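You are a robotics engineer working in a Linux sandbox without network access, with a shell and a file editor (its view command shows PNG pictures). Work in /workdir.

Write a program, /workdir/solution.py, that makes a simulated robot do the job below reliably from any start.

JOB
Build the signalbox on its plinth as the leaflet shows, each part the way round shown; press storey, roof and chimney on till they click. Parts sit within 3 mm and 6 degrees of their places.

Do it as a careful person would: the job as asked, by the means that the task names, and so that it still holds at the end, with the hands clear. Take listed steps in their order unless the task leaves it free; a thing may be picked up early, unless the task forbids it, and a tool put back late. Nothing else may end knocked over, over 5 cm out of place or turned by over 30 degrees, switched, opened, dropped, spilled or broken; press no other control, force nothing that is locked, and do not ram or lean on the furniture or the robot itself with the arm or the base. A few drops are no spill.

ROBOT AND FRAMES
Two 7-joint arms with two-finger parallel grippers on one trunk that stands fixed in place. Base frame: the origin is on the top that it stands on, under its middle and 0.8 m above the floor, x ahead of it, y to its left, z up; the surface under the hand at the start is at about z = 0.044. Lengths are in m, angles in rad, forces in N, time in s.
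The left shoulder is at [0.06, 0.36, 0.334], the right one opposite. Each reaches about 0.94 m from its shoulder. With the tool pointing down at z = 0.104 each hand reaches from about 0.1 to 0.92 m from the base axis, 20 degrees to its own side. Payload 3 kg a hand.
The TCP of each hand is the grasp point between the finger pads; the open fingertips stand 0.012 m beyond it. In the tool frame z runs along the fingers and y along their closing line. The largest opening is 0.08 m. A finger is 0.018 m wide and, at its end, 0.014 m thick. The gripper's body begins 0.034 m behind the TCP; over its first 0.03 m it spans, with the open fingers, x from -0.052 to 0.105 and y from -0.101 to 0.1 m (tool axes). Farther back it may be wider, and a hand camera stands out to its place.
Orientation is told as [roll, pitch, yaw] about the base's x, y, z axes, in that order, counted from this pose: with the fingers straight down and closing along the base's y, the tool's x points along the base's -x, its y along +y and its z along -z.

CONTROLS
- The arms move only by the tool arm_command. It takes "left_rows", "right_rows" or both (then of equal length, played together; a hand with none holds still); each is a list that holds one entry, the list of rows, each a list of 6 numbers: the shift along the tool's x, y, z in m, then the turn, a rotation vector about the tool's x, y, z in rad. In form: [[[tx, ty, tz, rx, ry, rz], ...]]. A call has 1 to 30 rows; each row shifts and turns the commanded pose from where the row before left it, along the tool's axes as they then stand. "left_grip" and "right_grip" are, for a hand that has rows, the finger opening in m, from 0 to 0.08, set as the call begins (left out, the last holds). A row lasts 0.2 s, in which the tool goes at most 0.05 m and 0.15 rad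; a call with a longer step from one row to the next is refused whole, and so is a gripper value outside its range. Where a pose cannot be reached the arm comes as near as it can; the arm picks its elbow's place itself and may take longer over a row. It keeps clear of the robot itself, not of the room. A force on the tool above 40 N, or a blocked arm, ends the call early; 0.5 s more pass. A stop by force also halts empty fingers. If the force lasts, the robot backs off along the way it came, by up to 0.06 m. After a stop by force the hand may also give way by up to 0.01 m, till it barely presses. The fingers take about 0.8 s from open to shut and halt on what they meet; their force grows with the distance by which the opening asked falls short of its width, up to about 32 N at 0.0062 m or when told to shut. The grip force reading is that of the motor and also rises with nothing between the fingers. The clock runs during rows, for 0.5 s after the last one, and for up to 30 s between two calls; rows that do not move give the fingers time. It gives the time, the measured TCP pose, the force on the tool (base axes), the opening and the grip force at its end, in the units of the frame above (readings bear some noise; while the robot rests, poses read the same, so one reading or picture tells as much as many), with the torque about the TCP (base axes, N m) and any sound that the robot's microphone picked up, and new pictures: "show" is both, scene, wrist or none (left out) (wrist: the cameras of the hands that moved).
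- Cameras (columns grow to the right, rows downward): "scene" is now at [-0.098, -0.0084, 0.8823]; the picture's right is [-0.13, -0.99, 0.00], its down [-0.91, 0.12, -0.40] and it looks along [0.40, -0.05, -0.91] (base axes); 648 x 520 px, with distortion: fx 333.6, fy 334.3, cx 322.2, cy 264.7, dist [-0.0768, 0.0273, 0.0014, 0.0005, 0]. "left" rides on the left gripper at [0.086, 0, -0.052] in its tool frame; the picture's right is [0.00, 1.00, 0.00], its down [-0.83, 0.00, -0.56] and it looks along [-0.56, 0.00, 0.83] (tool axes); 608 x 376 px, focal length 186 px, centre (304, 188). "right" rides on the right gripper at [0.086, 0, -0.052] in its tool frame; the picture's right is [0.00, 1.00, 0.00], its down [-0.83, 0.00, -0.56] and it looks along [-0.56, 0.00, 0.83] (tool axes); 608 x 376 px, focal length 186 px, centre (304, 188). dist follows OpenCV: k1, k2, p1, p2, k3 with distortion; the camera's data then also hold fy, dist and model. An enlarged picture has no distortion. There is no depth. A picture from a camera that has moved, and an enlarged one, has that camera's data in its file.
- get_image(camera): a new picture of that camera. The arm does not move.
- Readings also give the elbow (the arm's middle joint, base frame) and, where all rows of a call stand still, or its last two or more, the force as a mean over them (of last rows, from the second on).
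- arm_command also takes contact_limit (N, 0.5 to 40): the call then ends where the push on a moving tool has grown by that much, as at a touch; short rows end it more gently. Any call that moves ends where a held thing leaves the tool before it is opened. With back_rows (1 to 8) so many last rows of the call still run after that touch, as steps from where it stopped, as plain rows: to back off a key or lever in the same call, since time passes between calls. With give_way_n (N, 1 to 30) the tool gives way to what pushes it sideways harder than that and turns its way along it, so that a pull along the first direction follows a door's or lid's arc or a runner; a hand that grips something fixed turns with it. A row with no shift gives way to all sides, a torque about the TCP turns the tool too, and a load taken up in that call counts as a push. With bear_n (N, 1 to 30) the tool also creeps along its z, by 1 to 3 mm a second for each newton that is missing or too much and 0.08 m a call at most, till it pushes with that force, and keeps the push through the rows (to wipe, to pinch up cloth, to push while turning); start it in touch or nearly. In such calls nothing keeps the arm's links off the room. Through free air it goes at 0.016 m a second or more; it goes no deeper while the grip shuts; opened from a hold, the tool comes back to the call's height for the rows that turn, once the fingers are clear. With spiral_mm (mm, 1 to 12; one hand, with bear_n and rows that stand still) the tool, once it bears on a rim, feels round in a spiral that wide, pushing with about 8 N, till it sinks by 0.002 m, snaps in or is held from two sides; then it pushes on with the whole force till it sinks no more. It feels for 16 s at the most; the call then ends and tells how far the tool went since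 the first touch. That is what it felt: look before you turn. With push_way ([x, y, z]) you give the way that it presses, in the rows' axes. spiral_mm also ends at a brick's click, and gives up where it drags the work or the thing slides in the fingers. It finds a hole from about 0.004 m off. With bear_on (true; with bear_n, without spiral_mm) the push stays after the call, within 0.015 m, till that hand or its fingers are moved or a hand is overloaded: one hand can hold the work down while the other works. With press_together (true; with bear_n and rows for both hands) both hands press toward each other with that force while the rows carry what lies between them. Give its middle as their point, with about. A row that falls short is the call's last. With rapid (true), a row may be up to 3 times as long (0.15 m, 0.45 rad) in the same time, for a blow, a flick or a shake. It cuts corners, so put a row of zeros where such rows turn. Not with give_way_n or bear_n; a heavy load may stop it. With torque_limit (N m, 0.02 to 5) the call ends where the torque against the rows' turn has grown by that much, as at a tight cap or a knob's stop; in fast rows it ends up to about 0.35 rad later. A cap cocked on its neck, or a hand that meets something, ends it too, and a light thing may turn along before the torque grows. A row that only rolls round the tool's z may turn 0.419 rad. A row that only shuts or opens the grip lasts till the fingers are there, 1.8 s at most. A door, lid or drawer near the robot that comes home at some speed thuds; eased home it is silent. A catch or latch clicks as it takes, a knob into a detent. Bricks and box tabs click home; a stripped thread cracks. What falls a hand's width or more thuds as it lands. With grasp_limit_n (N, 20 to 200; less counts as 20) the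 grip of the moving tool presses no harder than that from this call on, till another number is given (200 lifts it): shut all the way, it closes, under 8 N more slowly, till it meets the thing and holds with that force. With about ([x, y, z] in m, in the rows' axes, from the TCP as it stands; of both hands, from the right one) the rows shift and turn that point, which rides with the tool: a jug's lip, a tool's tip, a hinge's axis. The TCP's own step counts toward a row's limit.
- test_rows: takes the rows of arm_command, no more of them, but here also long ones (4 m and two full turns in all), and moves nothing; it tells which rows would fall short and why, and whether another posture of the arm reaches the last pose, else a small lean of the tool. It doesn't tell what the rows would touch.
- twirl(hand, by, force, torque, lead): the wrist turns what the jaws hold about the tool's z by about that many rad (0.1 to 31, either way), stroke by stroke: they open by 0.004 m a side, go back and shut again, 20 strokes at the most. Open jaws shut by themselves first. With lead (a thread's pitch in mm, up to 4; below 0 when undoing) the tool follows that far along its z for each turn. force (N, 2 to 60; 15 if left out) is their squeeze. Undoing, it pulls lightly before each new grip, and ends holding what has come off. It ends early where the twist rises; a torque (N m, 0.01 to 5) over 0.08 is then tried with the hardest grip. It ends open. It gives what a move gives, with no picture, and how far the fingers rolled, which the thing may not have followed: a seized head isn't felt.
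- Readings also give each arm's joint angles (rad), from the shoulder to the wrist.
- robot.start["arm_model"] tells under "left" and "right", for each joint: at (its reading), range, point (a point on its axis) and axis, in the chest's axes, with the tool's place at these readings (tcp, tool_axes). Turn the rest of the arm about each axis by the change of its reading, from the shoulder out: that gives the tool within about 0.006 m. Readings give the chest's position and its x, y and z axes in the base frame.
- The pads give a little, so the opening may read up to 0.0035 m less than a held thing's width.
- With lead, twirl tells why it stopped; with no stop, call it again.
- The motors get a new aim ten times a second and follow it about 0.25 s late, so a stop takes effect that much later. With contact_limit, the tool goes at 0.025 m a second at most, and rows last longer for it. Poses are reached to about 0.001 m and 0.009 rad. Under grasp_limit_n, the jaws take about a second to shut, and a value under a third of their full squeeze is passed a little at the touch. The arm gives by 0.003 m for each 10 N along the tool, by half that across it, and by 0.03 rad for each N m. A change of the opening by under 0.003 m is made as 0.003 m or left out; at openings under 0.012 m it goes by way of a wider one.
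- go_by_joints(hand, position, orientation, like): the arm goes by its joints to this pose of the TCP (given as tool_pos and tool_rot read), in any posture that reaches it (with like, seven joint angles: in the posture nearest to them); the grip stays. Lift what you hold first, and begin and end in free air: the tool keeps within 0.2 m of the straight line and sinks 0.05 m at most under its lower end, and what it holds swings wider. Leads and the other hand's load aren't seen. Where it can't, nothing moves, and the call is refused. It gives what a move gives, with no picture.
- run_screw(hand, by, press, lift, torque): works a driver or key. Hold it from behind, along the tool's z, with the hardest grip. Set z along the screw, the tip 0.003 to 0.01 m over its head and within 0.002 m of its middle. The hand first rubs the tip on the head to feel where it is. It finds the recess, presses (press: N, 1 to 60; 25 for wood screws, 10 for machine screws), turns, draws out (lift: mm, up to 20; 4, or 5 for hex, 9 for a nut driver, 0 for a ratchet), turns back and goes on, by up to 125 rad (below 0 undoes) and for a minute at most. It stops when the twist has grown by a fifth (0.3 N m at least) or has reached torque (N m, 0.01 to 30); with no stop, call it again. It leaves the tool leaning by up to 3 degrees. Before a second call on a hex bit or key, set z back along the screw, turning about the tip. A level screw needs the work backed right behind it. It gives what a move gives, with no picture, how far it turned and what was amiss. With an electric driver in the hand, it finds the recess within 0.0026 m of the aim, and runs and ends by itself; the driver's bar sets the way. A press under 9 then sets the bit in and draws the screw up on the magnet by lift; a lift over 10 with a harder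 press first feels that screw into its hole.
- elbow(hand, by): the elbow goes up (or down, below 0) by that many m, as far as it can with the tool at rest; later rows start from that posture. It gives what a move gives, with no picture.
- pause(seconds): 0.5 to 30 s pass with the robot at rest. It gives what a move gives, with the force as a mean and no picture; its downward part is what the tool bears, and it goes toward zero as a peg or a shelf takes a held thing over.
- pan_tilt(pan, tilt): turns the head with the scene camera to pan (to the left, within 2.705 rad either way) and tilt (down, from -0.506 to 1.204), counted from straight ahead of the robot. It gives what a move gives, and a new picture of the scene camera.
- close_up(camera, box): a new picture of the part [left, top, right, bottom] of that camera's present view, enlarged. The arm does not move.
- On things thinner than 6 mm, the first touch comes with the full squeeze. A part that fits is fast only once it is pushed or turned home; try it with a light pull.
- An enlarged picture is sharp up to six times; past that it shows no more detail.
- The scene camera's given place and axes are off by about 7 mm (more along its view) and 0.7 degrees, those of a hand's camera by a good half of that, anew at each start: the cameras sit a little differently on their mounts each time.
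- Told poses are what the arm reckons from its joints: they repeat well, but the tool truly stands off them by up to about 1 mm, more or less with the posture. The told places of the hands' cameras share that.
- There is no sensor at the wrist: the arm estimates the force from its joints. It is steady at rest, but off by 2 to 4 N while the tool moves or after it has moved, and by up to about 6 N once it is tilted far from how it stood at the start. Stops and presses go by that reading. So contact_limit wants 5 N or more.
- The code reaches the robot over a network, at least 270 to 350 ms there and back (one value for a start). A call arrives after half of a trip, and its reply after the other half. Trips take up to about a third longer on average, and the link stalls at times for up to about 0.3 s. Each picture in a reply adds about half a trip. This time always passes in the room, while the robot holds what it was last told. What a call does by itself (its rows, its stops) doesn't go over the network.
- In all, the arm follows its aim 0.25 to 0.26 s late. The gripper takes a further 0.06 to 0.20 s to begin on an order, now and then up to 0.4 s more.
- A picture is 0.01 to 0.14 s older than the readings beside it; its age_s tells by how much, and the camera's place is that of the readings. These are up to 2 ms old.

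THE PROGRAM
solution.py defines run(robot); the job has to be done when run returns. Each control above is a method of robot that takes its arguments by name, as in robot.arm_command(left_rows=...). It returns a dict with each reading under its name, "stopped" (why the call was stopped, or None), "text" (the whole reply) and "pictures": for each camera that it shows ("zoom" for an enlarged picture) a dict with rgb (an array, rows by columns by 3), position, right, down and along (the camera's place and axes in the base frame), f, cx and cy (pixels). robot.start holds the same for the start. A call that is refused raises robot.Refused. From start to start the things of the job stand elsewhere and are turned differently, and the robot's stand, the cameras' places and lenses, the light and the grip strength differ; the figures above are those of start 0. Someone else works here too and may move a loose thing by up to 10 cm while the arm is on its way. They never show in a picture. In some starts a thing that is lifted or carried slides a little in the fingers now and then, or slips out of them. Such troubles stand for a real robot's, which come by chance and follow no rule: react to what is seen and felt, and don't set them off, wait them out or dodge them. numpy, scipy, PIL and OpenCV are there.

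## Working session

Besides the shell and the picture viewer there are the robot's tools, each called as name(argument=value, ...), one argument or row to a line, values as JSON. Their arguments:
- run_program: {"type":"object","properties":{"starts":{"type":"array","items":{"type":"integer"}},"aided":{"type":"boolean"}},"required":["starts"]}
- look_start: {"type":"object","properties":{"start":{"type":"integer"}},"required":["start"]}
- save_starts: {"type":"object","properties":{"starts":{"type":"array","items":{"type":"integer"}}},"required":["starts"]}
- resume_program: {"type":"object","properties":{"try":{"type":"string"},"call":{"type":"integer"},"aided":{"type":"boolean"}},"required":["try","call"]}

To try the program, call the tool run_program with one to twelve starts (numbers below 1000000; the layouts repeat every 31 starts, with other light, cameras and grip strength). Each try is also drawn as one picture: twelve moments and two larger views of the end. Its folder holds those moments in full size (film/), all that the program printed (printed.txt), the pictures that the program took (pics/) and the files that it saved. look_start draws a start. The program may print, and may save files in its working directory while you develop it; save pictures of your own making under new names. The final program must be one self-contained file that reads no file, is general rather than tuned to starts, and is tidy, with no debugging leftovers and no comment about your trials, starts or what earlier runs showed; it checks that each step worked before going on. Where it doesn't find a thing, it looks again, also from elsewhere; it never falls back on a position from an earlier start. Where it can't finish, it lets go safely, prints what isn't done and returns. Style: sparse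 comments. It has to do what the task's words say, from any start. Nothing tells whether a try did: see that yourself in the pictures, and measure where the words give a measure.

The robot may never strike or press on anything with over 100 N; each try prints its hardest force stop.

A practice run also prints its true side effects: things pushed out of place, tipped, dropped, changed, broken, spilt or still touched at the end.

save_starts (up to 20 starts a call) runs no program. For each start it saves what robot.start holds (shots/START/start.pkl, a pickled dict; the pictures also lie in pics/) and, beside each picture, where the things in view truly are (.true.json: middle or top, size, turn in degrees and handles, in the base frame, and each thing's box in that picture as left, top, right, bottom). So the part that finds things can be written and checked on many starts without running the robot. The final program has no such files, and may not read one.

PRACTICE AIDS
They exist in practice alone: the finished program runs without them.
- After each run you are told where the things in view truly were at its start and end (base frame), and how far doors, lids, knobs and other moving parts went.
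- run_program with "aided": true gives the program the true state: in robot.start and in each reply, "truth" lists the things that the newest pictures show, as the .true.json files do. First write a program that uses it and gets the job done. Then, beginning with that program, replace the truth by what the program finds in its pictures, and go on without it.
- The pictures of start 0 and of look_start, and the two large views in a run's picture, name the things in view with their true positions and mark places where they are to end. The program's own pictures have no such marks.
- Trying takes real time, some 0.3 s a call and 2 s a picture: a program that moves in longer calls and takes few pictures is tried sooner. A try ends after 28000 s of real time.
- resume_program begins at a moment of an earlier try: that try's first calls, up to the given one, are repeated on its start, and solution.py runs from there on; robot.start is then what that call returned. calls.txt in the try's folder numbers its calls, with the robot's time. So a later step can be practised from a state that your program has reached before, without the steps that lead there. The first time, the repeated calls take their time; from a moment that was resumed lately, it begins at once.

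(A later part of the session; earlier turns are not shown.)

```bash
cd /workdir; cat src/i_build.py
```

```text
# ---------------------------------------------------------------- building

SNUG = np.array([2.5 * MM, 1.8 * MM, 3 * DEG])


class Builder(Planner):
    def pick(self, part, choice):
        arm, part.pose = choice.arm, choice.pose
        part.misses.append((arm, part.pose @ choice.grasp))
        self.park(arm.other)
        arm.grip(choice.opening)
        self.go(arm, choice.posture)
        view = self.snap(arm, part.outline(), 0.015).behind(self.things(part))
        found = fit(part.shape, part.pose, [view], (3, 2, 1.5, 1, 0.6, 0.5), (part.pose, within(1, 0.5)))
        self.note('before grasp', found.share, found.seen, offset(part.pose, found.pose) / np.repeat([MM, DEG], 3))
        if found.share < 0.5 and found.seen > 20:
            part.misses.pop()
            raise Trouble('the %s is no longer where it was' % part.name)
        part.pose = found.pose
        self.close_on(part, choice)
        part.misses.pop()
        return arm

    def close_on(self, part, choice):
        """From the posture before the part, go in and shut the fingers on it."""
        arm, _, _, approach, opening, grasp, width, _ = choice
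        start, goal = arm.aim, part.pose @ approach
        arm.move(self.entry(part, goal), goal, step=0.0045, contact_limit=9)
        if not arm.is_at(goal, 0.003):
            arm.move(start)
            raise Trouble('the fingers met something on the way to the %s' % part.name)
        arm.grip(0)
        self.note('gripped', arm.width / MM, width / MM, arm.force)
        if not max(width - 0.0045, 0.0006) < arm.width < max(width + 0.0015, opening - PICK_PLAY + 0.0015):
            arm.grip(opening)
            arm.move(start)
            raise Trouble('the fingers did not close on the %s' % part.name)
        arm.hold = squared(inv(arm.tool) @ goal @ inv(grasp), grasp)
        arm.holds, arm.held_width, arm.span, arm.is_sure = part, arm.width, width, True
        arm.other.holds, part.setbacks = None, []

    def lift(self, arm):
        part = arm.holds
        if separation(part.boxes()[None], self.scene(part))[0] < 0.004:
            height = self.overhead(part, part.pose)
            arm.move(raised(arm.aim, 0.012), step=0.004) or arm.move(raised(arm.aim, height - 0.012), step=0.012)

    def steady(self, view, base, part):
        """The view, shifted so that the base stands in it just where it is taken to be."""
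        found = fit(base.shape, base.pose, [view.behind(self.things(base))], (2.5, 1.5, 1, 0.6, 0.5), (base.pose, within(1.2, 0.2)))
        self.note('steady', view.arm.name, found.share, found.seen, offset(base.pose, found.pose) / np.repeat([MM, DEG], 3))
        view.drift = base.pose @ inv(found.pose) if found.share > 0.45 else np.eye(4)
        return view.behind(self.things(part))

    def post(self, arm, part, T):
        """Bring the other hand's camera to where it shows the part best when that is at T."""
        blockers = np.vstack([self.things(part), carried(T @ inv(part.pose), arm.bulk()[:len(PALM) + 6]) if arm.holds else NOTHING])
        if self.move_to_see(arm.other, part.at(T), (0.3, 0.38), (40, 52, 62, 72), blockers, [arm.eye()] + self.posts):
            self.posts.append(arm.other.eye())

    def watch(self, arm, part):
        """Pictures of the part and its base from the working hand and from the other, if that is posted."""
        base = self.named[part.base]
        points = np.vstack([part.outline(), base.outline()])
        return [self.steady(self.snap(hand, points), base, part) for hand in [arm] + [arm.other] * bool(self.posts)]

    def gauge(self, arm, views):
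        """Measure how the part sits in the hand; gives the pose at which the pictures show it."""
        part, tool = arm.holds, views[0].drift @ arm.tool
        spread = np.kron(np.eye(2), tool[:3, :3])
        firmness = spread @ within((3, 0.5, 3), (0.25, 4, 0.25)) @ spread.T
        fits = []

        def consider(T, bonus=0.0):
            found = fit(part.shape, T, views, (2.5, 1.5, 1, 0.6, 0.5), (T, firmness))
            fits.append((agreement(part.shape, found, views) + bonus, found))
            return max(fits, key=lambda pair: pair[0])[1]

        consider(tool @ arm.hold, 0.15 / len(views) ** 1.5)
        for slips in (SLIPS, WIDE_SLIPS):
            guesses = tool @ slips @ arm.hold
            for T in guesses[np.argsort(-likeness(part.shape, guesses, views, 0.002, 200))[:3]]:
                found = consider(T)
            if found.share > 0.65:
                break
        if part.dropped and part.turns == 1 and len(views) > 1:
            lead = max(merit for merit, _ in fits) - agreement(part.shape, found, views)
            for T in part.lookalikes(found.pose):
                found = consider(T, lead - 0.03)
        self.note('gauge', found.share, found.seen, offset(arm.hold, inv(tool) @ found.pose) / np.repeat([MM, DEG], 3), np.array([f[0] for f in fits]))
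        if found.share < 0.55:
            if len(views) > 1 and found.seen > 100:
                arm.is_sure = False
                raise Shifted('the %s hangs askew in the fingers' % part.name)
            return tool @ arm.hold
        arm.hold = inv(tool) @ found.pose
        part.pose = arm.tool @ arm.hold
        return found.pose

    def own_view(self, arm):
        return self.snap(arm, arm.holds.outline(), 0.02).behind(self.things(arm.holds))

    def deliver(self, arm):
        """Take the part that the arm holds one step on: to its seat, to the other hand or onto the board."""
        part = arm.holds
        self.lift(arm)
        target = self.destination(arm, part, inv(arm.hold), arm.span)
        if part.stages is None and (part.setbacks or not target.kind):
            self.detour_value(part, [])
            target = self.destination(arm, part, inv(arm.hold), arm.span)
        self.note('deliver', target.kind, target.worth, target.kind and inv(self.plinth.pose) @ target.pose)
        if not target.kind or len(part.setbacks) > 3:
            return self.put_down(arm)
        part.setbacks.append((target.kind, target.pose))
        self.park(arm.other)
        self.go(arm, target.posture)
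        self.posts = []
        if target.kind == 'meeting':
            return self.hand_over(arm, target.taker)
        if target.kind == 'seat' and not part.aside:
            self.seat(arm, target.pose)
            self.release(arm, target.pose)
            self.finish(arm, part)
        else:
            self.stage(arm, target.pose)
            self.release(arm, target.pose)
            part.patience *= 0.7

    def tool_for(self, arm, T):
        """The tool pose that puts the held part at T."""
        goal = T @ inv(arm.hold)
        if gap(goal, arm.tool)[1] > 0.25 or hand_room(goal[None], opened(np.array([arm.span]), SEAT_PLAY), self.scene(arm.holds))[0] < -0.001:
            raise Shifted('the %s has slid in the fingers' % arm.holds.name)
        return goal

    def stage(self, arm, T):
        self.gauge(arm, [self.own_view(arm)])
        goal = self.tool_for(arm, T)
        arm.move(raised(goal, 0.004), step=0.005, contact_limit=9) or arm.move(raised(goal, -0.001), step=0.001, contact_limit=5)

    def hand_over(self, arm, taker):
        part = arm.holds
        taker.arm.grip(taker.opening)
        self.go(taker.arm, taker.posture)
        self.gauge(arm, [self.own_view(arm), self.snap(taker.arm, part.outline(), 0.02).behind(self.things(part))])
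        if gap(part.pose, taker.pose)[1] > 0.6 or not side_by_side(inv(arm.hold), arm.span, taker.grasp[None], np.array([taker.width]))[0]:
            raise Shifted('the %s has slid in the fingers' % part.name)
        self.close_on(part, taker)
        arm.grip(opened(arm.span, PICK_PLAY))
        arm.move(arm.aim @ shift(z=-0.03), step=0.008) or arm.move(arm.aim @ shift(z=0.03 - STANDOFF))

    def put_down(self, arm):
        """Lower what the hand holds onto a free place on the board till it touches, and let go."""
        part = arm.holds
        self.lift(arm)
        hang = -apply(DOWN @ arm.hold, part.shape.corners)[:, 2].min() if arm.is_sure else part.shape.radius
        above, below = max(hang, 0.012) + (0.04 if arm.is_sure else 0.03 + 0.6 * hang), max(hang, 0.016)
        goals = np.array([shift(*self.free_spot(part)) @ rot_z(yaw) @ DOWN for yaw in np.arange(12) * np.pi / 6])
        q, ease = arm.reach(raised(goals, above), self.scene(part), True)
        room = hand_room(raised(goals, below), np.full(len(goals), 0.08), self.things(part))
        best = np.argmax(np.clip(ease, 0, 0.6) * (0.001 + np.maximum(room, 0)) * arm.nearness(q))
        self.park(arm.other)
        self.go(arm, q[best])
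        if not arm.move(raised(goals[best], below + 0.01), step=0.004, contact_limit=6):
            arm.move(raised(goals[best], below - 0.003), step=0.002, contact_limit=5)
        self.release(arm, arm.tool @ arm.hold)
        part.dropped = self.shaken = True

    def release(self, arm, T):
        part, arm.holds = arm.holds, None
        part.pose, part.aside = arm.tool @ arm.hold, False
        arm.grip(opened(arm.span, SEAT_PLAY) if arm.is_sure else opened(arm.span, 0.03))
        back = self.entry(part, arm.aim) if arm.is_sure else raised(arm.aim, 0.06)
        part.pose = T
        arm.move(back, step=0.008)

    def drag(self, part, choice):
        arm, posture, touch, side, travel = choice
        part.visited += [part.middle(), part.middle() + travel]
        self.park(arm.other)
        arm.grip(0)
        self.go(arm, posture)
        if not arm.move(shift(*0.005 * side) @ touch, step=0.005, contact_limit=8):
            if side is UP:
                arm.move(raised(touch, -0.005), step=0.0015, contact_limit=5)
                arm.move(arm.aim, arm.aim, shift(*travel) @ arm.aim, step=0.005, bear_n=6, push_way=(-arm.aim[2, :3]).tolist())
                arm.aim = arm.tool.copy()
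            else:
                arm.move(touch, shift(*travel) @ touch, step=0.004, contact_limit=10)
            part.pose, part.dropped = shift(*(arm.tool - touch)[:2, 3]) @ part.pose, True
        arm.move(shift(*0.005 * side) @ arm.aim, shift(*0.005 * side) @ arm.aim @ shift(z=-0.04), step=0.006)

    def seat(self, arm, T):
        part = arm.holds
        rim = part.depth - (T[2, 3] - (self.plinth.pose @ part.set_down)[2, 3])
        ready = raised(T, rim + 0.007)
        for attempt in range(3):
            self.post(arm, part, ready)
            for look in range(3):
                before = arm.hold
                views = self.watch(arm, part)
                hold = inv(arm.tool) @ self.gauge(arm, views)
                if gap(before, arm.hold)[1] > 5 * DEG:
                    self.post(arm, part, part.pose)
                    arm.hold = before
                    hold = inv(arm.tool) @ self.gauge(arm, views + self.watch(arm, part)[1:])
                self.tool_for(arm, T)
                if look and gap(before, arm.hold)[0] < 0.0015 and gap(before, arm.hold)[1] < 1.2 * DEG:
                    break
                self.note('lower', arm.move(ready @ inv(hold), step=0.005, contact_limit=10))
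            if self.insert(arm, T @ inv(hold), rim):
                return
            arm.move(raised(arm.tool, max(ready[2, 3] - (arm.tool @ hold)[2, 3], 0.005)), step=0.004)
        raise Trouble('the %s does not go into its place' % part.name)

    def insert(self, arm, goal, rim):
        """Lower the hand to the goal, feeling for the way in where the part lands on the rim."""
        def height():
            self.note('  at', offset(goal, arm.tool) / np.repeat([MM, DEG], 3), arm.force)
            return arm.tool[2, 3] - goal[2, 3]

        part, clicks = arm.holds, self.clicks
        if arm.move(raised(goal, rim + 0.002), step=0.003, contact_limit=12):
            return False
        stopped = arm.move(raised(goal, max(rim - 0.005, -0.001)), step=0.001, contact_limit=7)
        if part.clicks:
            arm.bear(24, -UP, 8)
            if self.clicks == clicks and height() > 0.0012:
                arm.move(raised(goal, rim + 0.002), step=0.002)
                arm.bear(26, -UP, spiral_mm=3)
            part.clicked = self.clicks > clicks
            return height() < 0.0012 or part.clicked
        if stopped and height() > rim - 0.0015:
            arm.bear(10, -UP, spiral_mm=3)
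            if height() > rim - 0.002:
                return False
            goal = shift(*(arm.tool - goal)[:2, 3]) @ goal
        if height() > 0.006:
            arm.move(raised(goal, 0.003), step=0.003, contact_limit=10)
        arm.bear(7, -UP)
        return height() < max(0.0018, rim - 0.015)

    def push(self, part, T, ways, travel, force):
        """Push with the fingertips on the part till it stands at T; it begins that far short of it."""
        value = self.fitness(part, ways, T, 0, 0.0005, 0.006) / [[[1 + 0.1 * np.abs(arm.q - PARKED).sum() ** -0.5]] for arm in self.arms]
        for side, turn, k in zip(*np.unravel_index(np.argsort(-value, axis=None)[:8], value.shape)):
            arm, goal = self.arms[side], part.copies(T)[turn] @ ways.tool[k]
            short = shift(*(0.004 * unit(travel) + travel))
            postures = value[side, turn, k] > 0 and self.way_in(arm, part, short @ part.copies(T)[turn], ways.tool[k], ways.width[k], 0)
            if postures:
                break
        else:
            raise Trouble('no hand can push on the %s' % part.name)
        self.park(arm.other)
        self.posts = []
        arm.grip(ways.width[k])
        self.go(arm, postures[0])
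        start = arm.aim
        arm.move(short @ goal, step=0.005, contact_limit=9) or arm.move(goal, step=0.0015, contact_limit=8)
        self.note('  pushed', offset(goal, arm.tool) / np.repeat([MM, DEG], 3), arm.force)
        arm.bear(force, -travel, 8)
        self.note('  bore', offset(goal, arm.tool) / np.repeat([MM, DEG], 3), arm.force)
        arm.move(arm.aim @ shift(z=-0.012), start, step=0.008)
        return arm

    def press(self, part, height):
        ways = pushes([shift(*part.top) @ rot_z(yaw) @ DOWN for yaw in ([0] if part.name == 'storey' else np.arange(4) * np.pi / 4)],
                      0.046 if part.name == 'storey' else 0)
        clicks = self.clicks
        arm = self.push(part, self.seat_of(part), ways, height * UP, 30 if part.clicks else 8)
        part.clicked |= self.clicks > clicks
        return arm

    def slide_in(self, stairs):
        ways = pushes([shift(0.005, -0.0283 + 0.00519 * k, 0.0136 + 0.0072 * k) @ rot_z(yaw * DEG) @ rot_x((54 + lean) * DEG)
                       @ shift(z=0.009 * np.sin(lean * DEG)) @ DOWN @ rot_z(roll * DEG)
                       for k in (1, 2) for yaw in (-8, 0) for lean in (6, 12) for roll in (75, 90, 105)])
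        arm = self.push(stairs, raised(self.seat_of(stairs), 0.003), ways, -STAIRS_SLIDE * self.plinth.pose[:3, 1], 6)
        stairs.pose = self.seat_of(stairs)
        return arm

    def seat_near(self, part):
        return min(part.copies(self.seat_of(part)), key=lambda twin: gap(twin, part.pose)[1])

    def misfit(self, part):
        """How far the part is from its seat: sideways, upward and in its turn."""
        centre = shift(*part.shape.centre)
        error = offset(self.seat_near(part) @ centre, part.pose @ centre)
        return np.array([np.linalg.norm(error[:2]), error[2], np.linalg.norm(error[3:] * (1, 1, part.turns <= 4))])

    def inspect(self, arm, part):
        """Measure where the part stands in or over its seat."""
        seat = self.seat_near(part)
        if not self.posts:
            self.post(arm, part, seat)
        views = self.watch(arm, part)
        way, reach = (-self.plinth.pose[:3, 1], STAIRS_SLIDE) if part.name == 'stairs' else (UP, part.depth)
        short = standing_at(np.outer(np.arange(0.002, reach + MM, 0.002), way)) @ seat
        guesses = [seat, part.pose, *short[np.argsort(-likeness(part.shape, short, views, 0.0015, 300))[:4]]]
        fits = [fit(part.shape, T, views, prior=(T, within(0.7, 1))) for T in guesses]
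        merits = [agreement(part.shape, found, views) for found in fits]
        found = fits[np.argmax(merits) if max(merits) > merits[0] + 0.02 else 0]
        part.pose = found.pose
        self.note('misfit', found.share, found.seen, self.misfit(part) / (MM, MM, DEG), np.array(merits))
        if found.share < 0.5 and not part.clicked:
            raise Trouble('the %s is not seen in its place' % part.name)

    def finish(self, arm, part):
        """Bring a part that has been let go at its seat right home."""
        if part.name == 'stairs' and self.misfit(part)[0] > SNUG[0]:
            arm = self.slide_in(part)
        for attempt in range(3):
            self.inspect(arm, part)
            error = self.misfit(part)
            if part.clicked or (error < SNUG).all() and (attempt == 2 or not part.clicks):
                part.pose, part.fitted = self.seat_of(part), True
                return
            if attempt < 2 and error[0] < SNUG[0]:
                arm = self.press(part, max(error[1], 0) + 0.002)
            elif attempt < 2 and part.name == 'stairs' and abs(apply(inv(self.seat_of(part)), part.pose[:3, 3])[0]) < 0.003:
                arm = self.slide_in(part)
            else:
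                break
        raise Trouble('the %s does not sit right' % part.name)

    def holder(self):
        return next((arm for arm in self.arms if arm.holds), None)

    def advance(self, part):
        """One attempt to bring the part, or else what a hand still holds, a step on."""
        arm = self.holder()
        if arm and not arm.is_sure:
            return self.put_down(arm)
        if arm:
            self.gauge(arm, [self.own_view(arm)])
            return self.deliver(arm)
        self.locate(part)
        if part.tries > 1 and (self.misfit(part) < SNUG).all():
            self.posts = []
            return self.finish(self.nearest_arm(part), part)
        self.review(part)
        if part.name == 'storey':
            self.check_door(part)
        choice = self.choose_grasp(part)
        if choice is None or choice.value < DOUBTFUL:
            obstacle = None if part.aside else self.obstacle(part)
            if obstacle:
                obstacle.aside, obstacle.tries = True, obstacle.tries + 1
                return self.advance(obstacle)
            drag = (choice is None or part.tries % 3) and self.choose_drag(part, 0.002 if choice else 0)
            if drag:
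                return self.drag(part, drag)
            choice = choice and self.choose_grasp(part)
        if choice is None:
            raise Trouble('the %s lies where no hand can take it' % part.name)
        return self.deliver(self.pick(part, choice))

    def next_part(self):
        """The first part that isn't in place; after a fall, those that stand loosely on the floor are looked at again."""
        storey = self.named['storey']
        if self.shaken and not self.holder():
            self.shaken = False
            if storey.pose is None or self.misfit(storey)[0] > 0.05:
                self.named['heater'].fitted = self.named['lever frame'].fitted = False
        return next((part for part in self.parts if not part.fitted), None)

    def build(self):
        for _ in range(2):
            with contextlib.suppress(Trouble):
                self.survey()
                break
        else:
            self.survey()
        for part in iter(self.next_part, None):
            part.tries, part.aside = part.tries + 1, False
            if part.tries > 25:
                raise Trouble('the %s would not go into its place' % part.name)
            try:
                self.advance(part)
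            except Shifted as trouble:
                self.note('TROUBLE', trouble)
                del part.setbacks[-1:]
            except Trouble as trouble:
                self.note('TROUBLE', trouble)

    def withdraw(self):
        """Put down whatever is still held, and take both hands away from the work."""
        for _ in range(3):
            with contextlib.suppress(Trouble):
                if self.holder():
                    self.put_down(self.holder())
            for arm in self.arms:
                with contextlib.suppress(Trouble):
                    if not arm.holds:
                        self.park(arm)


def run(robot):
    builder = Builder(robot)
    try:
        builder.build()
    except Trouble as trouble:
        print('Stopped, since %s.' % trouble)
    finally:
        builder.withdraw()
    missing = [part.name for part in builder.parts if not part.fitted]
    print('Not in place: %s.' % ', '.join(missing) if missing else 'The signalbox is built.')
```

```bash
cd /workdir; cat src/g_grasp.py src/h_plan.py
```

```text
# ---------------------------------------------------------------- grasps

PICK_PLAY, SEAT_PLAY = 0.01, 0.006
SKEWS = [(a * DEG, 0, 0) for a in (-15, 15, -30, 30)] + [(0, 0, a * DEG) for a in (-15, 15, -30, 30, -45, 45)]

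Grasps = collections.namedtuple('Grasps', 'tool width merit family')


def pad_patches(flat):
    """Places of a finger pad on a face whose points are given in the tool's x and z: TCP, the points touched, depth."""
    low, high = flat[:, 0].min(), flat[:, 0].max()
    middle, spread = (low + high) / 2, (high - low) / 2
    for x in middle + np.linspace(-1, 1, 7 if spread > 0.012 else 5) * max(spread - 0.005, 0.006):
        band = flat[np.abs(flat[:, 0] - x) < 0.009]
        for depth in np.array([2.5, 4, 5.5, 7, 9, 11.5, 14, 18, 24, 32]) * MM:
            tip = band[:, 1].min() + depth
            patch = band[np.abs(band[:, 1] - tip + 0.01) < 0.01]
            if len(patch) > 5:
                yield np.array([x, tip - 0.012]), patch, depth


def grasps_of(part):
    """Tool poses in the part's frame. Those of one family differ only in place."""
    found, family = [], itertools.count()
    for axis, spans, merit in part.faces:
        spans = np.array(spans) * MM
        ticks = [[span.mean()] if k == axis else np.arange(span[0] + MM / 2, span[1], MM) for k, span in enumerate(spans)]
        face = np.stack(np.meshgrid(*ticks), -1).reshape(-1, 3)
        face = face[point_distance(face, part.body).min(1) < 0]
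        width, upright = np.ptp(spans[axis]), pose()
        upright[:3, :3] = np.roll(np.eye(3), axis - 1, axis=0)
        for angle in np.add.outer([0, 90, 180, 270], [-6, 0, 6, 15, 30, 45, 60, 75]).ravel() * DEG:
            turn, kin = upright @ rot_y(angle), (next(family), next(family))
            local = face @ turn[:3, :3]
            for tcp, patch, depth in pad_patches(local[:, ::2]):
                centre = patch.mean(0)
                lever = np.linalg.norm(centre - (part.shape.centre @ turn[:3, :3])[::2])
                value = (merit * min(1, np.sqrt(patch.var(0).sum()) / 0.006) * min(1, depth / 0.009) ** 0.5
                         / (1 + (lever / 0.05) ** 2) / (1 + ((centre[0] - tcp[0]) / 0.008) ** 2))
                tool = turn @ shift(tcp[0], local[0, 1], tcp[1])
                found += [(tool, width, value, kin[0]), (tool @ np.diag([-1, -1, 1, 1]), width, value, kin[1])]
    grasps = Grasps(*map(np.array, zip(*found)))
    free = (hand_room(grasps.tool, grasps.width + 0.001, part.body, False) > 0) & (hand_room(grasps.tool, None, part.body) > 0.004) & (grasps.merit > 0.1)
    free &= grasps.width < 0.074
    return Grasps(*(field[free] for field in grasps))


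def hand_room(tools, openings, boxes, palm=True):
    """The gap between the boxes and the hand at each tool pose; without openings, the fingers are left out."""
    room = np.full(len(tools), 0.012)
    if not len(tools):
        return room
    middle = tools[:, :3, 3].mean(0)
    boxes = boxes[point_distance(middle[None], boxes)[0] < 0.2 + np.linalg.norm(tools[:, :3, 3] - middle, axis=1).max()]
    for opening in [None] if openings is None else np.unique(openings):
        hand = np.vstack([PALM if palm else NOTHING, NOTHING if opening is None else finger_boxes(opening)])
        which = np.flatnonzero(openings == opening) if opening is not None else np.arange(len(tools))
        for batch in np.array_split(which, 1 + len(which) // 500):
            room[batch] = separation(carried(tools[batch], hand), boxes, 0.012)
    return room


def skewed(part, grasps, skew):
    """The grasps with the hand turned askew and opened wider, so that the part comes round as the fingers shut."""
    tools = grasps.tool @ shift(z=0.005) @ pose(turn=skew) @ shift(z=-0.005)
    angle = np.linalg.norm(skew)
    widths = np.round(grasps.width / np.cos(angle) + 0.018 * np.tan(angle), 3)
    free = (widths < 0.075) & (hand_room(tools, opened(widths, PICK_PLAY), part.body) > 0.0015)
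    return Grasps(tools, widths, grasps.merit * free / (1 + grasps.width / 0.02 * angle / 0.3), grasps.family)


def narrowed(grasps):
    """The grasps with the fingers opened less widely."""
    return grasps._replace(width=np.maximum(grasps.width - 0.006, 0.003))


def opened(width, play):
    return np.clip(width + play, 0.013, 0.08) * (width > 0)


def side_by_side(tool, width, tools, widths):
    """How well a hand at each of the tool poses can come and go while another at the tool pose holds the same part."""
    backs = standing_at(np.outer((0, -0.02, -0.05), UP))
    boxes = carried(tool @ backs, hand_boxes(opened(width, PICK_PLAY))).reshape(-1, 15)
    value = np.clip(10 * np.linalg.norm((tools - tool)[:, :3] @ (0, 0, -0.22, 1), axis=1) - 1.8, 0, 1)
    for back in backs:
        k = np.flatnonzero(value)
        value[k] = np.clip((hand_room(tools[k] @ back, opened(widths[k], PICK_PLAY), boxes) - 0.003) / 0.007, 0, value[k])
    return value


def pushes(tools, opening=0.0):
    """Ways to push with the fingertips, given as their poses in the part's frame."""
    tools = np.array([tool @ shift(z=-0.012) @ rot_z(flip) for tool in tools for flip in (0, np.pi)])
    return Grasps(tools, np.full(len(tools), opening), np.ones(len(tools)), np.arange(len(tools)))


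FINGERTIPS = np.array([(x, y, 12) for x in (-9, 9) for y in (-14.5, 14.5)]) * MM
ATTITUDES = np.array([rot_z(way) @ rot_y(lean * DEG) @ rot_z(spin - way) @ DOWN for lean in (0, 20, 40, 55)
                      for way in np.arange(8 if lean else 1) * np.pi / 4 for spin in np.arange(16) * np.pi / 8])


def touches(part, side):
    """Tool poses at which the shut fingertips touch the part where it faces that way: on its top, or low on a side."""
    points, spot = part.outline(), part.mass_centre()
    tools = rot_z(part.bearing()) @ ATTITUDES
    corners = FINGERTIPS @ tools[:, :3, :3].transpose(0, 2, 1)
    rear = corners @ (side + UP)
    leading = (rear < rear.min(1, keepdims=True) + 0.002)[..., None]
    tools[:, :3, 3] = spot + side * ((points - spot) @ side).max() - (corners * leading).sum(1) / leading.sum(1)
    if side[2] == 0:
        gap_below = np.clip(0.2 * np.ptp(points[:, 2]), 0.0015, 0.003)
        tools[:, 2, 3] = points[:, 2].min() + gap_below - corners[..., 2].min(1)
    room = hand_room(tools, np.zeros(len(tools)), part.boxes())
    tools[:, :3, 3] -= np.outer(np.maximum(room, 0), side)
    return tools[room > -0.003]


def squared(hold, grasp):
    """A part's pose in the hand, once the pads have turned and centred it as the grasp has it."""
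    stray = hold @ grasp
    return shift(stray[0, 3], 0, stray[2, 3]) @ rot_y(turn_of(stray)[1]) @ inv(grasp)


SLIPS = np.array([shift(x * MM, 0, z * MM) @ rot_y(a * DEG) for x in range(-10, 11, 2) for z in range(-6, 17, 2)
                  for a in (-45, -38, -31, -25, -20, -15, -11, -7, -3, 0, 3, 7, 11, 15, 20, 25, 31, 38, 45)])
WIDE_SLIPS = np.array([shift(x * MM, 0, z * MM) @ rot_y(a * DEG) for x in range(-24, 25, 3) for z in range(-9, 31, 3) for a in range(-120, 121, 6)])


# ---------------------------------------------------------------- choosing grasps and places

STANDOFF, DOUBTFUL = 0.11, 0.004
MEETINGS = np.array([shift(x, 0, z) @ rot_z(yaw) @ rot_x(tip) @ rot_y(roll) for x, z in ((0.25, 0.12), (0.26, 0.2), (0.28, 0.3))
                     for yaw in (-0.5, 0, 0.5) for tip in (-0.4, 0, 0.4) for roll in np.arange(12) * np.pi / 6])

SLIDE_STEPS = np.array([shift(0.005, side * MM, lift * MM) @ rot_z(turn * DEG) for side, lift, turn in sorted(
    itertools.product((0, -2.5, 2.5), (0, 1.5), (0, -3, 3, -7, 7)), key=lambda step: np.abs(step) @ (3, 1, 1))])

Pick = collections.namedtuple('Pick', 'arm pose posture approach opening grasp width value', defaults=[1])
Drag = collections.namedtuple('Drag', 'arm posture touch side travel')
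Target = collections.namedtuple('Target', 'kind worth pose posture taker', defaults=[None])


class Planner(Bench):
    def fitness(self, part, grasps, T, play, need, enough, arms=None):
        """How well the arms can take the part at T by each grasp, indexed by arm, copy of the pose and grasp."""
        tools = (part.copies(T)[:, None] @ grasps.tool).reshape(-1, 4, 4)
        openings, merit = np.tile(opened(grasps.width, play), part.turns), np.tile(grasps.merit, part.turns)
        family = (grasps.family + 1000 * np.arange(part.turns)[:, None]).ravel()
        lean = np.arccos(np.clip(-tools[:, 2, 2], -1, 1))
        value = (lean < 100 * DEG) * (merit > 0) / (1 + (lean / 1.1) ** 2)
        for boxes, scale in ((self.ground(), 2.5), (self.things(part), 1)):
            k = np.flatnonzero(value)
            value[k] *= np.clip((scale * hand_room(tools[k], openings[k], boxes) - need) / (enough - need), 0, 1) ** 0.7
        order = np.argsort(value * merit)
        leaders = {family[k]: k for k in order[value[order] > 0]}
        table = np.zeros((2, family.max() + 1))
        for row, arm in zip(table, self.arms):
            if arm in (arms or self.arms):
                row[list(leaders)] = arm.reach(tools[list(leaders.values())], self.scene(part), True)[1]
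        return (np.clip(table[:, family], 0, 0.6) / 0.6 * value).reshape(2, part.turns, -1)

    def seat_of(self, part):
        return self.plinth.pose @ part.seat

    def seatings(self, part, grasps, arms=None):
        """Poses at which the part may be let go, over its seat or out of the way, each with the fitness of the grasps there."""
        if part.aside:
            return [(T, self.fitness(part, grasps, T, SEAT_PLAY, 0.001, 0.007, arms)) for T in self.stage_poses(part)]
        heights = (0, 0.006, 0.009, 0.012, 0.015) if part.depth > 0.03 else (0,)
        poses = [raised(self.plinth.pose @ part.set_down, height) for height in heights]
        return [(T, self.fitness(part, grasps, T, SEAT_PLAY, 0.0006, 0.003, arms) * (0.5 - 10 * height if height else 1))
                for T, height in zip(poses, heights)]

    def free_spot(self, part):
        """The place on the board with most room around it that both arms reach."""
        points = apply(self.plinth.pose, lattice((-0.12, 0.25), (-0.16, -0.09), 0.01) + (0, 0, -0.01))
        room = point_distance(points + (0, 0, 0.02), self.things(part)).min(1)
        return points[np.argmax(np.minimum(room, part.shape.radius + 0.07) - 0.05 * np.abs(points[:, 1]))]

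    def stage_poses(self, part):
        """Poses in which the part may be put on the board to be gripped anew."""
        lying = max(UPRIGHT + TOPPLED, key=lambda rest: rest[2, :3] @ part.pose[2, :3])
        rests = [rest for rest in UPRIGHT + TOPPLED if (rest is lying or rest is UPRIGHT[0]) and is_steady(part.shape, rest)]
        spot, things = shift(*self.free_spot(part)), self.things(part)
        poses = [spot @ rot_z(yaw) @ resting(part.shape, rest) for rest in rests
                 for yaw in np.arange(0, 2 * np.pi / (part.turns if rest is UPRIGHT[0] else 1), np.pi / 4)]
        return [T for T in poses if separation(carried(T[None], part.body), things)[0] > 0.008
                and not any(np.abs(part.copies(T) - former).max((1, 2)).min() < 0.15 and gap(T, former)[0] < 0.04 for former in part.stays)]

    def entry(self, part, tool):
        """The pose from which the hand goes straight in to the tool pose."""
        backs = np.array([tool @ shift(z=-back) for back in np.arange(0.025, 0.1, 0.005)])
        return backs[np.argmax(np.minimum(separation(carried(backs, hand_boxes(0)), part.boxes()), 0.012))]

    def overhead(self, part, T):
        """How far the part has to rise from T to be clear of what is around it."""
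        lifts = np.arange(0.02, 0.12, 0.005)
        room = separation(carried(standing_at(np.outer(lifts, UP)) @ T, part.body), self.scene(part))
        return lifts[np.argmax(np.minimum(room, 0.018) - 0.14 * lifts)]

    def way_in(self, arm, part, T, grasp, opening, lift):
        """Postures before and above the part at T, if the hand can go straight from one by the grasp to the other."""
        tool, scene = T @ grasp, self.scene(part)
        ends = [self.entry(part.at(T), tool), raised(tool, lift)]
        passed = np.array([blend(tool, end, s) for end in ends for s in (0.15, 0.3, 0.6, 1)])
        room = hand_room(passed, np.full(len(passed), opening), scene)
        return arm.reach_around(tool, ends, scene) if room.min() > 0.0005 and room[3] > 0.003 else None

    def set_down(self, arm, part, grasp, width, stages):
        """The best target among its seat and the stages for a part that is held by the grasp."""
        grasps, side = Grasps(grasp[None], np.array([width]), np.ones(1), np.zeros(1, int)), self.arms.index(arm)
        options = [('seat', T, value) for T, value in self.seatings(part, grasps, [arm])]
        options += [('stage', T, part.patience * worth * self.fitness(part, grasps, T, SEAT_PLAY, 0.001, 0.007, [arm])) for T, worth in stages]
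        ranked = [(value[side, k, 0] * part.trust(kind, twin) / (1 + 0.1 * gap(twin, part.pose)[1]), kind, twin)
                  for kind, T, value in options for k, twin in enumerate(part.copies(T))]
        best = Target(None, 0, None, None)
        for value, kind, T in sorted(ranked, key=lambda option: -option[0])[:12]:
            postures = value > 1.5 * best.worth and self.way_in(arm, part, T, grasp, opened(width, SEAT_PLAY), self.overhead(part, T))
            if postures and value * arm.nearness(postures[1]) > best.worth:
                best = Target(kind, value * arm.nearness(postures[1]), T, postures[1])
        return best

    def meeting(self, arm, part, grasp, width):
        """The best target in the air at which the other hand takes the part over, by a grasp that suits its seat."""
        other, grasps = arm.other, part.grasps
        value = part.seat_value[self.arms.index(other)] * grasps.merit
        value[value > 0] *= side_by_side(grasp, width, grasps.tool[value > 0], grasps.width[value > 0])
        for k in distinct(part.shape, grasps.tool, value, 4, 0.015):
            found = (value[k] > 0 and self.set_down(other, part, grasps.tool[k], grasps.width[k], []).kind
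                     and self.meet(arm, part, grasp, grasps.tool[k]))
            if found:
                T, mine, theirs = found
                taker = Pick(other, T, theirs, grasps.tool[k], opened(grasps.width[k], PICK_PLAY), grasps.tool[k], grasps.width[k])
                return Target('meeting', 0.4 * value[k] * arm.nearness(mine) * part.trust('meeting', T), T, mine, taker)
        return Target(None, 0, None, None)

    def meet(self, arm, part, grasp, taken):
        """A pose of the part in the air, the holder's posture there and the taker's just short of it."""
        across = (taken - grasp)[:3, 2] * (1 if arm is self.left else -1)
        turn = Rotation.align_vectors([(0, 1, 0)], [unit(across)])[0].as_rotvec()
        poses, scene = MEETINGS @ pose(turn=turn) @ shift(*-part.shape.centre), self.scene(part)
        for tool in (grasp, taken, grasp @ shift(z=-STANDOFF), taken @ shift(z=-STANDOFF)):
            poses = poses[((poses @ tool)[:, 2, 2] < 0.3) & (separation(carried(poses @ tool, hand_boxes(0.08)), scene) > 0.025)]
        (mine, ease), (_, their_ease) = arm.reach(poses @ grasp, scene, True), arm.other.reach(poses @ taken, scene, True)
        merit = np.clip(np.minimum(ease, their_ease), 0, 0.6) * arm.nearness(mine) / (0.2 + poses[:, 2, 3])
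        merit *= [part.trust('meeting', T) for T in poses]
        for T in poses[np.argsort(-merit)[:min(12, np.count_nonzero(merit))]]:
            mine = arm.reach_around(T @ grasp, [T @ grasp, T @ grasp @ shift(z=-STANDOFF)], scene)
            theirs = mine and arm.other.reach_around(T @ taken, [T @ taken @ shift(z=-STANDOFF)], scene)
            if theirs:
                with arm.imagined(mine[0]):
                    if arm.other.link_margins(theirs[0], scene).min() > 0:
                        return T, mine[0], theirs[0]
        return None

    def destination(self, arm, part, grasp, width):
        """Where a part that is held by the grasp had best go next."""
        best = self.set_down(arm, part, grasp, width, part.stages or [])
        if part.stages is not None and best.worth < 0.25 * part.best:
            best = max(best, self.meeting(arm, part, grasp, width), key=lambda target: target.worth)
        return best

    def appraise(self, part):
        part.grasps, part.stages = grasps_of(part), None
        part.seat_value = np.zeros((2, len(part.grasps.tool)))
        for _, value in self.seatings(part, part.grasps):
            part.seat_value = np.maximum(part.seat_value, value.max(1))
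        part.best = (part.seat_value * part.grasps.merit).max()

    def detour_value(self, part, ways):
        """The worth of each grasp for passing the part to the other hand, or for putting it down once or twice first."""
        grasps, value = part.grasps, np.zeros_like(part.seat_value)
        stages = [(T, self.fitness(part, grasps, T, PICK_PLAY, 0.002, 0.007).max(1)) for T in self.stage_poses(part)]
        had = sum([fitness.max(1) for _, fitness in ways] + [fitness for _, fitness in stages], value) > 0
        for side, worth in enumerate(part.seat_value[::-1] * grasps.merit):
            for k in distinct(part.shape, grasps.tool, worth, 16, 0.015):
                gains = had[side] & (value[side] < 0.3 * worth[k])
                both = side_by_side(grasps.tool[k], grasps.width[k], grasps.tool[gains], grasps.width[gains])
                value[side, gains] = np.maximum(value[side, gains], 0.4 * worth[k] * both)
        for _ in range(2):
            onward = np.maximum(part.seat_value, value) * grasps.merit
            part.stages = [(T, (fitness * onward).max()) for T, fitness in stages]
            value = np.max([value] + [part.patience * worth * fitness for (_, worth), (_, fitness) in zip(part.stages, stages)], axis=0)
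        return np.maximum(part.seat_value, value)

    def choose_grasp(self, part):
        """A way to pick the part up: for its seat if that can be, else to grip it anew, at need with the hand askew."""
        def with_fitness(way, factor=1.0, need=0.0015):
            return way, factor * self.fitness(part, way, part.pose, PICK_PLAY, need, 0.006) * way.merit

        part.stays = part.stays[-3:] + [part.pose]
        self.appraise(part)
        ways = [with_fitness(part.grasps)]
        choice = (self.best_way(part, ways, part.seat_value, 0.15 * part.best)
                  or self.best_way(part, ways, self.detour_value(part, ways), 0.012 * part.best))
        if choice is None:
            askew = [skewed(part, part.grasps, skew) for skew in SKEWS]
            ways += [with_fitness(way, 0.5) for way in askew]
            ways += [with_fitness(way, 0.1, -0.001) for way in [narrowed(part.grasps)] + askew]
            choice = self.best_way(part, ways, self.detour_value(part, ways), 0)
        return choice

    def best_way(self, part, ways, onward, least):
        grasps, value = part.grasps, np.array([fitness for _, fitness in ways]) * onward[:, None]
        for arm, tool in part.misses:
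            tools = part.copies(part.pose)[:, None] @ grasps.tool
            alike = (tools[..., :3, :3] * tool[:3, :3]).sum((2, 3)) > 2.6
            value[:, self.arms.index(arm)] *= np.where(alike, 0.3, 0.7)
        choice, most = None, 0
        for _ in range(40):
            best = way, side, turn, k = np.unravel_index(value.argmax(), value.shape)
            if value[best] <= max(least, 1.8 * most):
                break
            arm, T, approach = self.arms[side], part.copies(part.pose)[turn], ways[way][0]
            opening = opened(approach.width[k], PICK_PLAY)
            postures = self.way_in(arm, part, T, approach.tool[k], opening, self.overhead(part, T))
            if postures:
                with arm.imagined(postures[1]):
                    target = self.destination(arm, part.at(T), grasps.tool[k], grasps.width[k])
                    worth = value[best] / onward[side, k] * target.worth
                if worth > most:
                    choice, most = Pick(arm, T, postures[0], approach.tool[k], opening, grasps.tool[k], grasps.width[k], value[best]), worth
                    self.note('grasp', arm.name, value[best], 'way', way, 'merit', grasps.merit[k], 'onward', onward[side, k], target.kind, grasps.tool[k] @ DOWN)
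            value[way, side, turn, grasps.family == grasps.family[k]] *= 0.7
            value[best] = 0
        return choice

    def sliding(self, part, angle):
        """Poses, 5 mm apart, through which the part goes when it is slid that way, giving way to what it brushes."""
        scene, board = self.scene(part), self.ground()[1:] + np.r_[np.zeros(14), 1]
        brink = point_distance(part.mass_centre()[None], board)[0, 0]
        while True:
            frame = shift(*part.mass_centre()) @ rot_z(angle)
            trials = frame @ SLIDE_STEPS @ inv(frame) @ part.pose
            clear = separation(carried(trials, part.body), scene, 0.002) > -0.001
            part = part.at(trials[clear.argmax()])
            if not clear.any() or brink < 0 and point_distance(part.mass_centre()[None], board)[0, 0] > max(brink, -0.008) + 0.001:
                return
            yield part

    def slides(self, part):
        """Ways that the part can be slid over the ground, each with its promise for a grasp there."""
        onward = self.detour_value(part, []) / (part.best + 0.01)
        ways = [(part.grasps, 1)] + [(skewed(part, part.grasps, (0, 0, angle * DEG)), 0.5) for angle in (-35, 35)]
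        things, outward = self.things(part), unit(self.free_spot(part) - part.middle())
        for angle in part.bearing() + np.arange(16) * np.pi / 8:
            for k, moved in zip(range(1, 21), self.sliding(part, angle)):
                if k in (2, 6, 12, 20):
                    travel = 0.005 * k * rot_z(angle)[:3, 0]
                    grip = max(factor * (self.fitness(part, way, moved.pose, PICK_PLAY, 0.002, 0.009) * way.merit * onward[:, None]).max()
                               for way, factor in ways)
                    room = separation(moved.boxes()[None], things)[0]
                    brushing = 1 + 20 * np.linalg.norm(moved.middle() - part.middle() - travel) + gap(moved.pose, part.pose)[1]
                    novelty = 0.2 ** sum(np.linalg.norm(moved.middle() - former) < 0.007 for former in part.visited)
                    yield novelty * (np.sqrt(grip) + 0.3 * travel @ outward + 0.02) * (0.02 + room) / (0.15 + 0.005 * k) / brushing, travel

    def choose_drag(self, part, least):
        """A way to slide the part with the fingertips to where it is easier to take, if there is one."""
        def room_at(tools):
            shut = np.zeros(len(tools))
            return np.minimum(hand_room(tools, shut, self.things(part)), 5 * hand_room(tools, shut, self.ground()))

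        sides = [UP] + [rot_z(part.bearing() + k * np.pi / 2)[:3, 0] for k in range(4)]
        scene, points, contacts = self.scene(part), part.outline(), []
        for side in sides:
            tools = touches(part, side)
            room = np.min([room_at(shift(*0.005 * side) @ tools @ shift(z=-back)) for back in (0, 0.02, 0.04)], axis=0)
            tools, room = tools[room > 0.001], room[room > 0.001]
            flush = 0.7 if side is UP else np.abs(side @ tools[:, :3, :3]).max(1) ** 2
            for arm in self.arms:
                ease = np.clip(arm.reach(tools, scene, True)[1] / 0.6, 0, 1)
                contacts.append((arm, side, tools, ease * np.minimum(room / 0.006, 1) * flush * tools[:, 2, 2] ** 2))
        choice, most = None, least
        for promise, travel in sorted(self.slides(part), key=lambda slide: -slide[0]):
            way = unit(travel)
            stays_up = ((points - part.mass_centre()) @ way).max() > 0.6 * np.ptp(points[:, 2])
            for arm, side, tools, value in contacts:
                worth = promise * value * (stays_up if side is UP else (side @ way < -0.9) * (side @ way) ** 4)
                for k in np.argsort(-worth)[:12]:
                    track = standing_at(np.outer((0.25, 0.5, 0.75, 1), travel)) @ tools[k]
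                    if worth[k] > most and room_at(track).min() > 0.001:
                        postures = arm.reach_around(tools[k], [shift(*0.005 * side) @ tools[k] @ shift(z=-0.04), track[-1]], scene)
                        if postures:
                            choice, most = Drag(arm, postures[0], tools[k], side, travel), worth[k]
                            self.note('drag', arm.name, promise, most, side, travel / MM, tools[k] @ DOWN)
        return choice

    def obstacle(self, part):
        """A loose part without which this one could be taken, if there is one."""
        for other in self.neighbours(part)[:3]:
            if self.stage_poses(other) and other.tries < 3:
                T, other.pose = other.pose, None
                choice = self.choose_grasp(part)
                other.pose = T
                if choice and choice.value > 2 * DOUBTFUL:
                    return other
        return None
```

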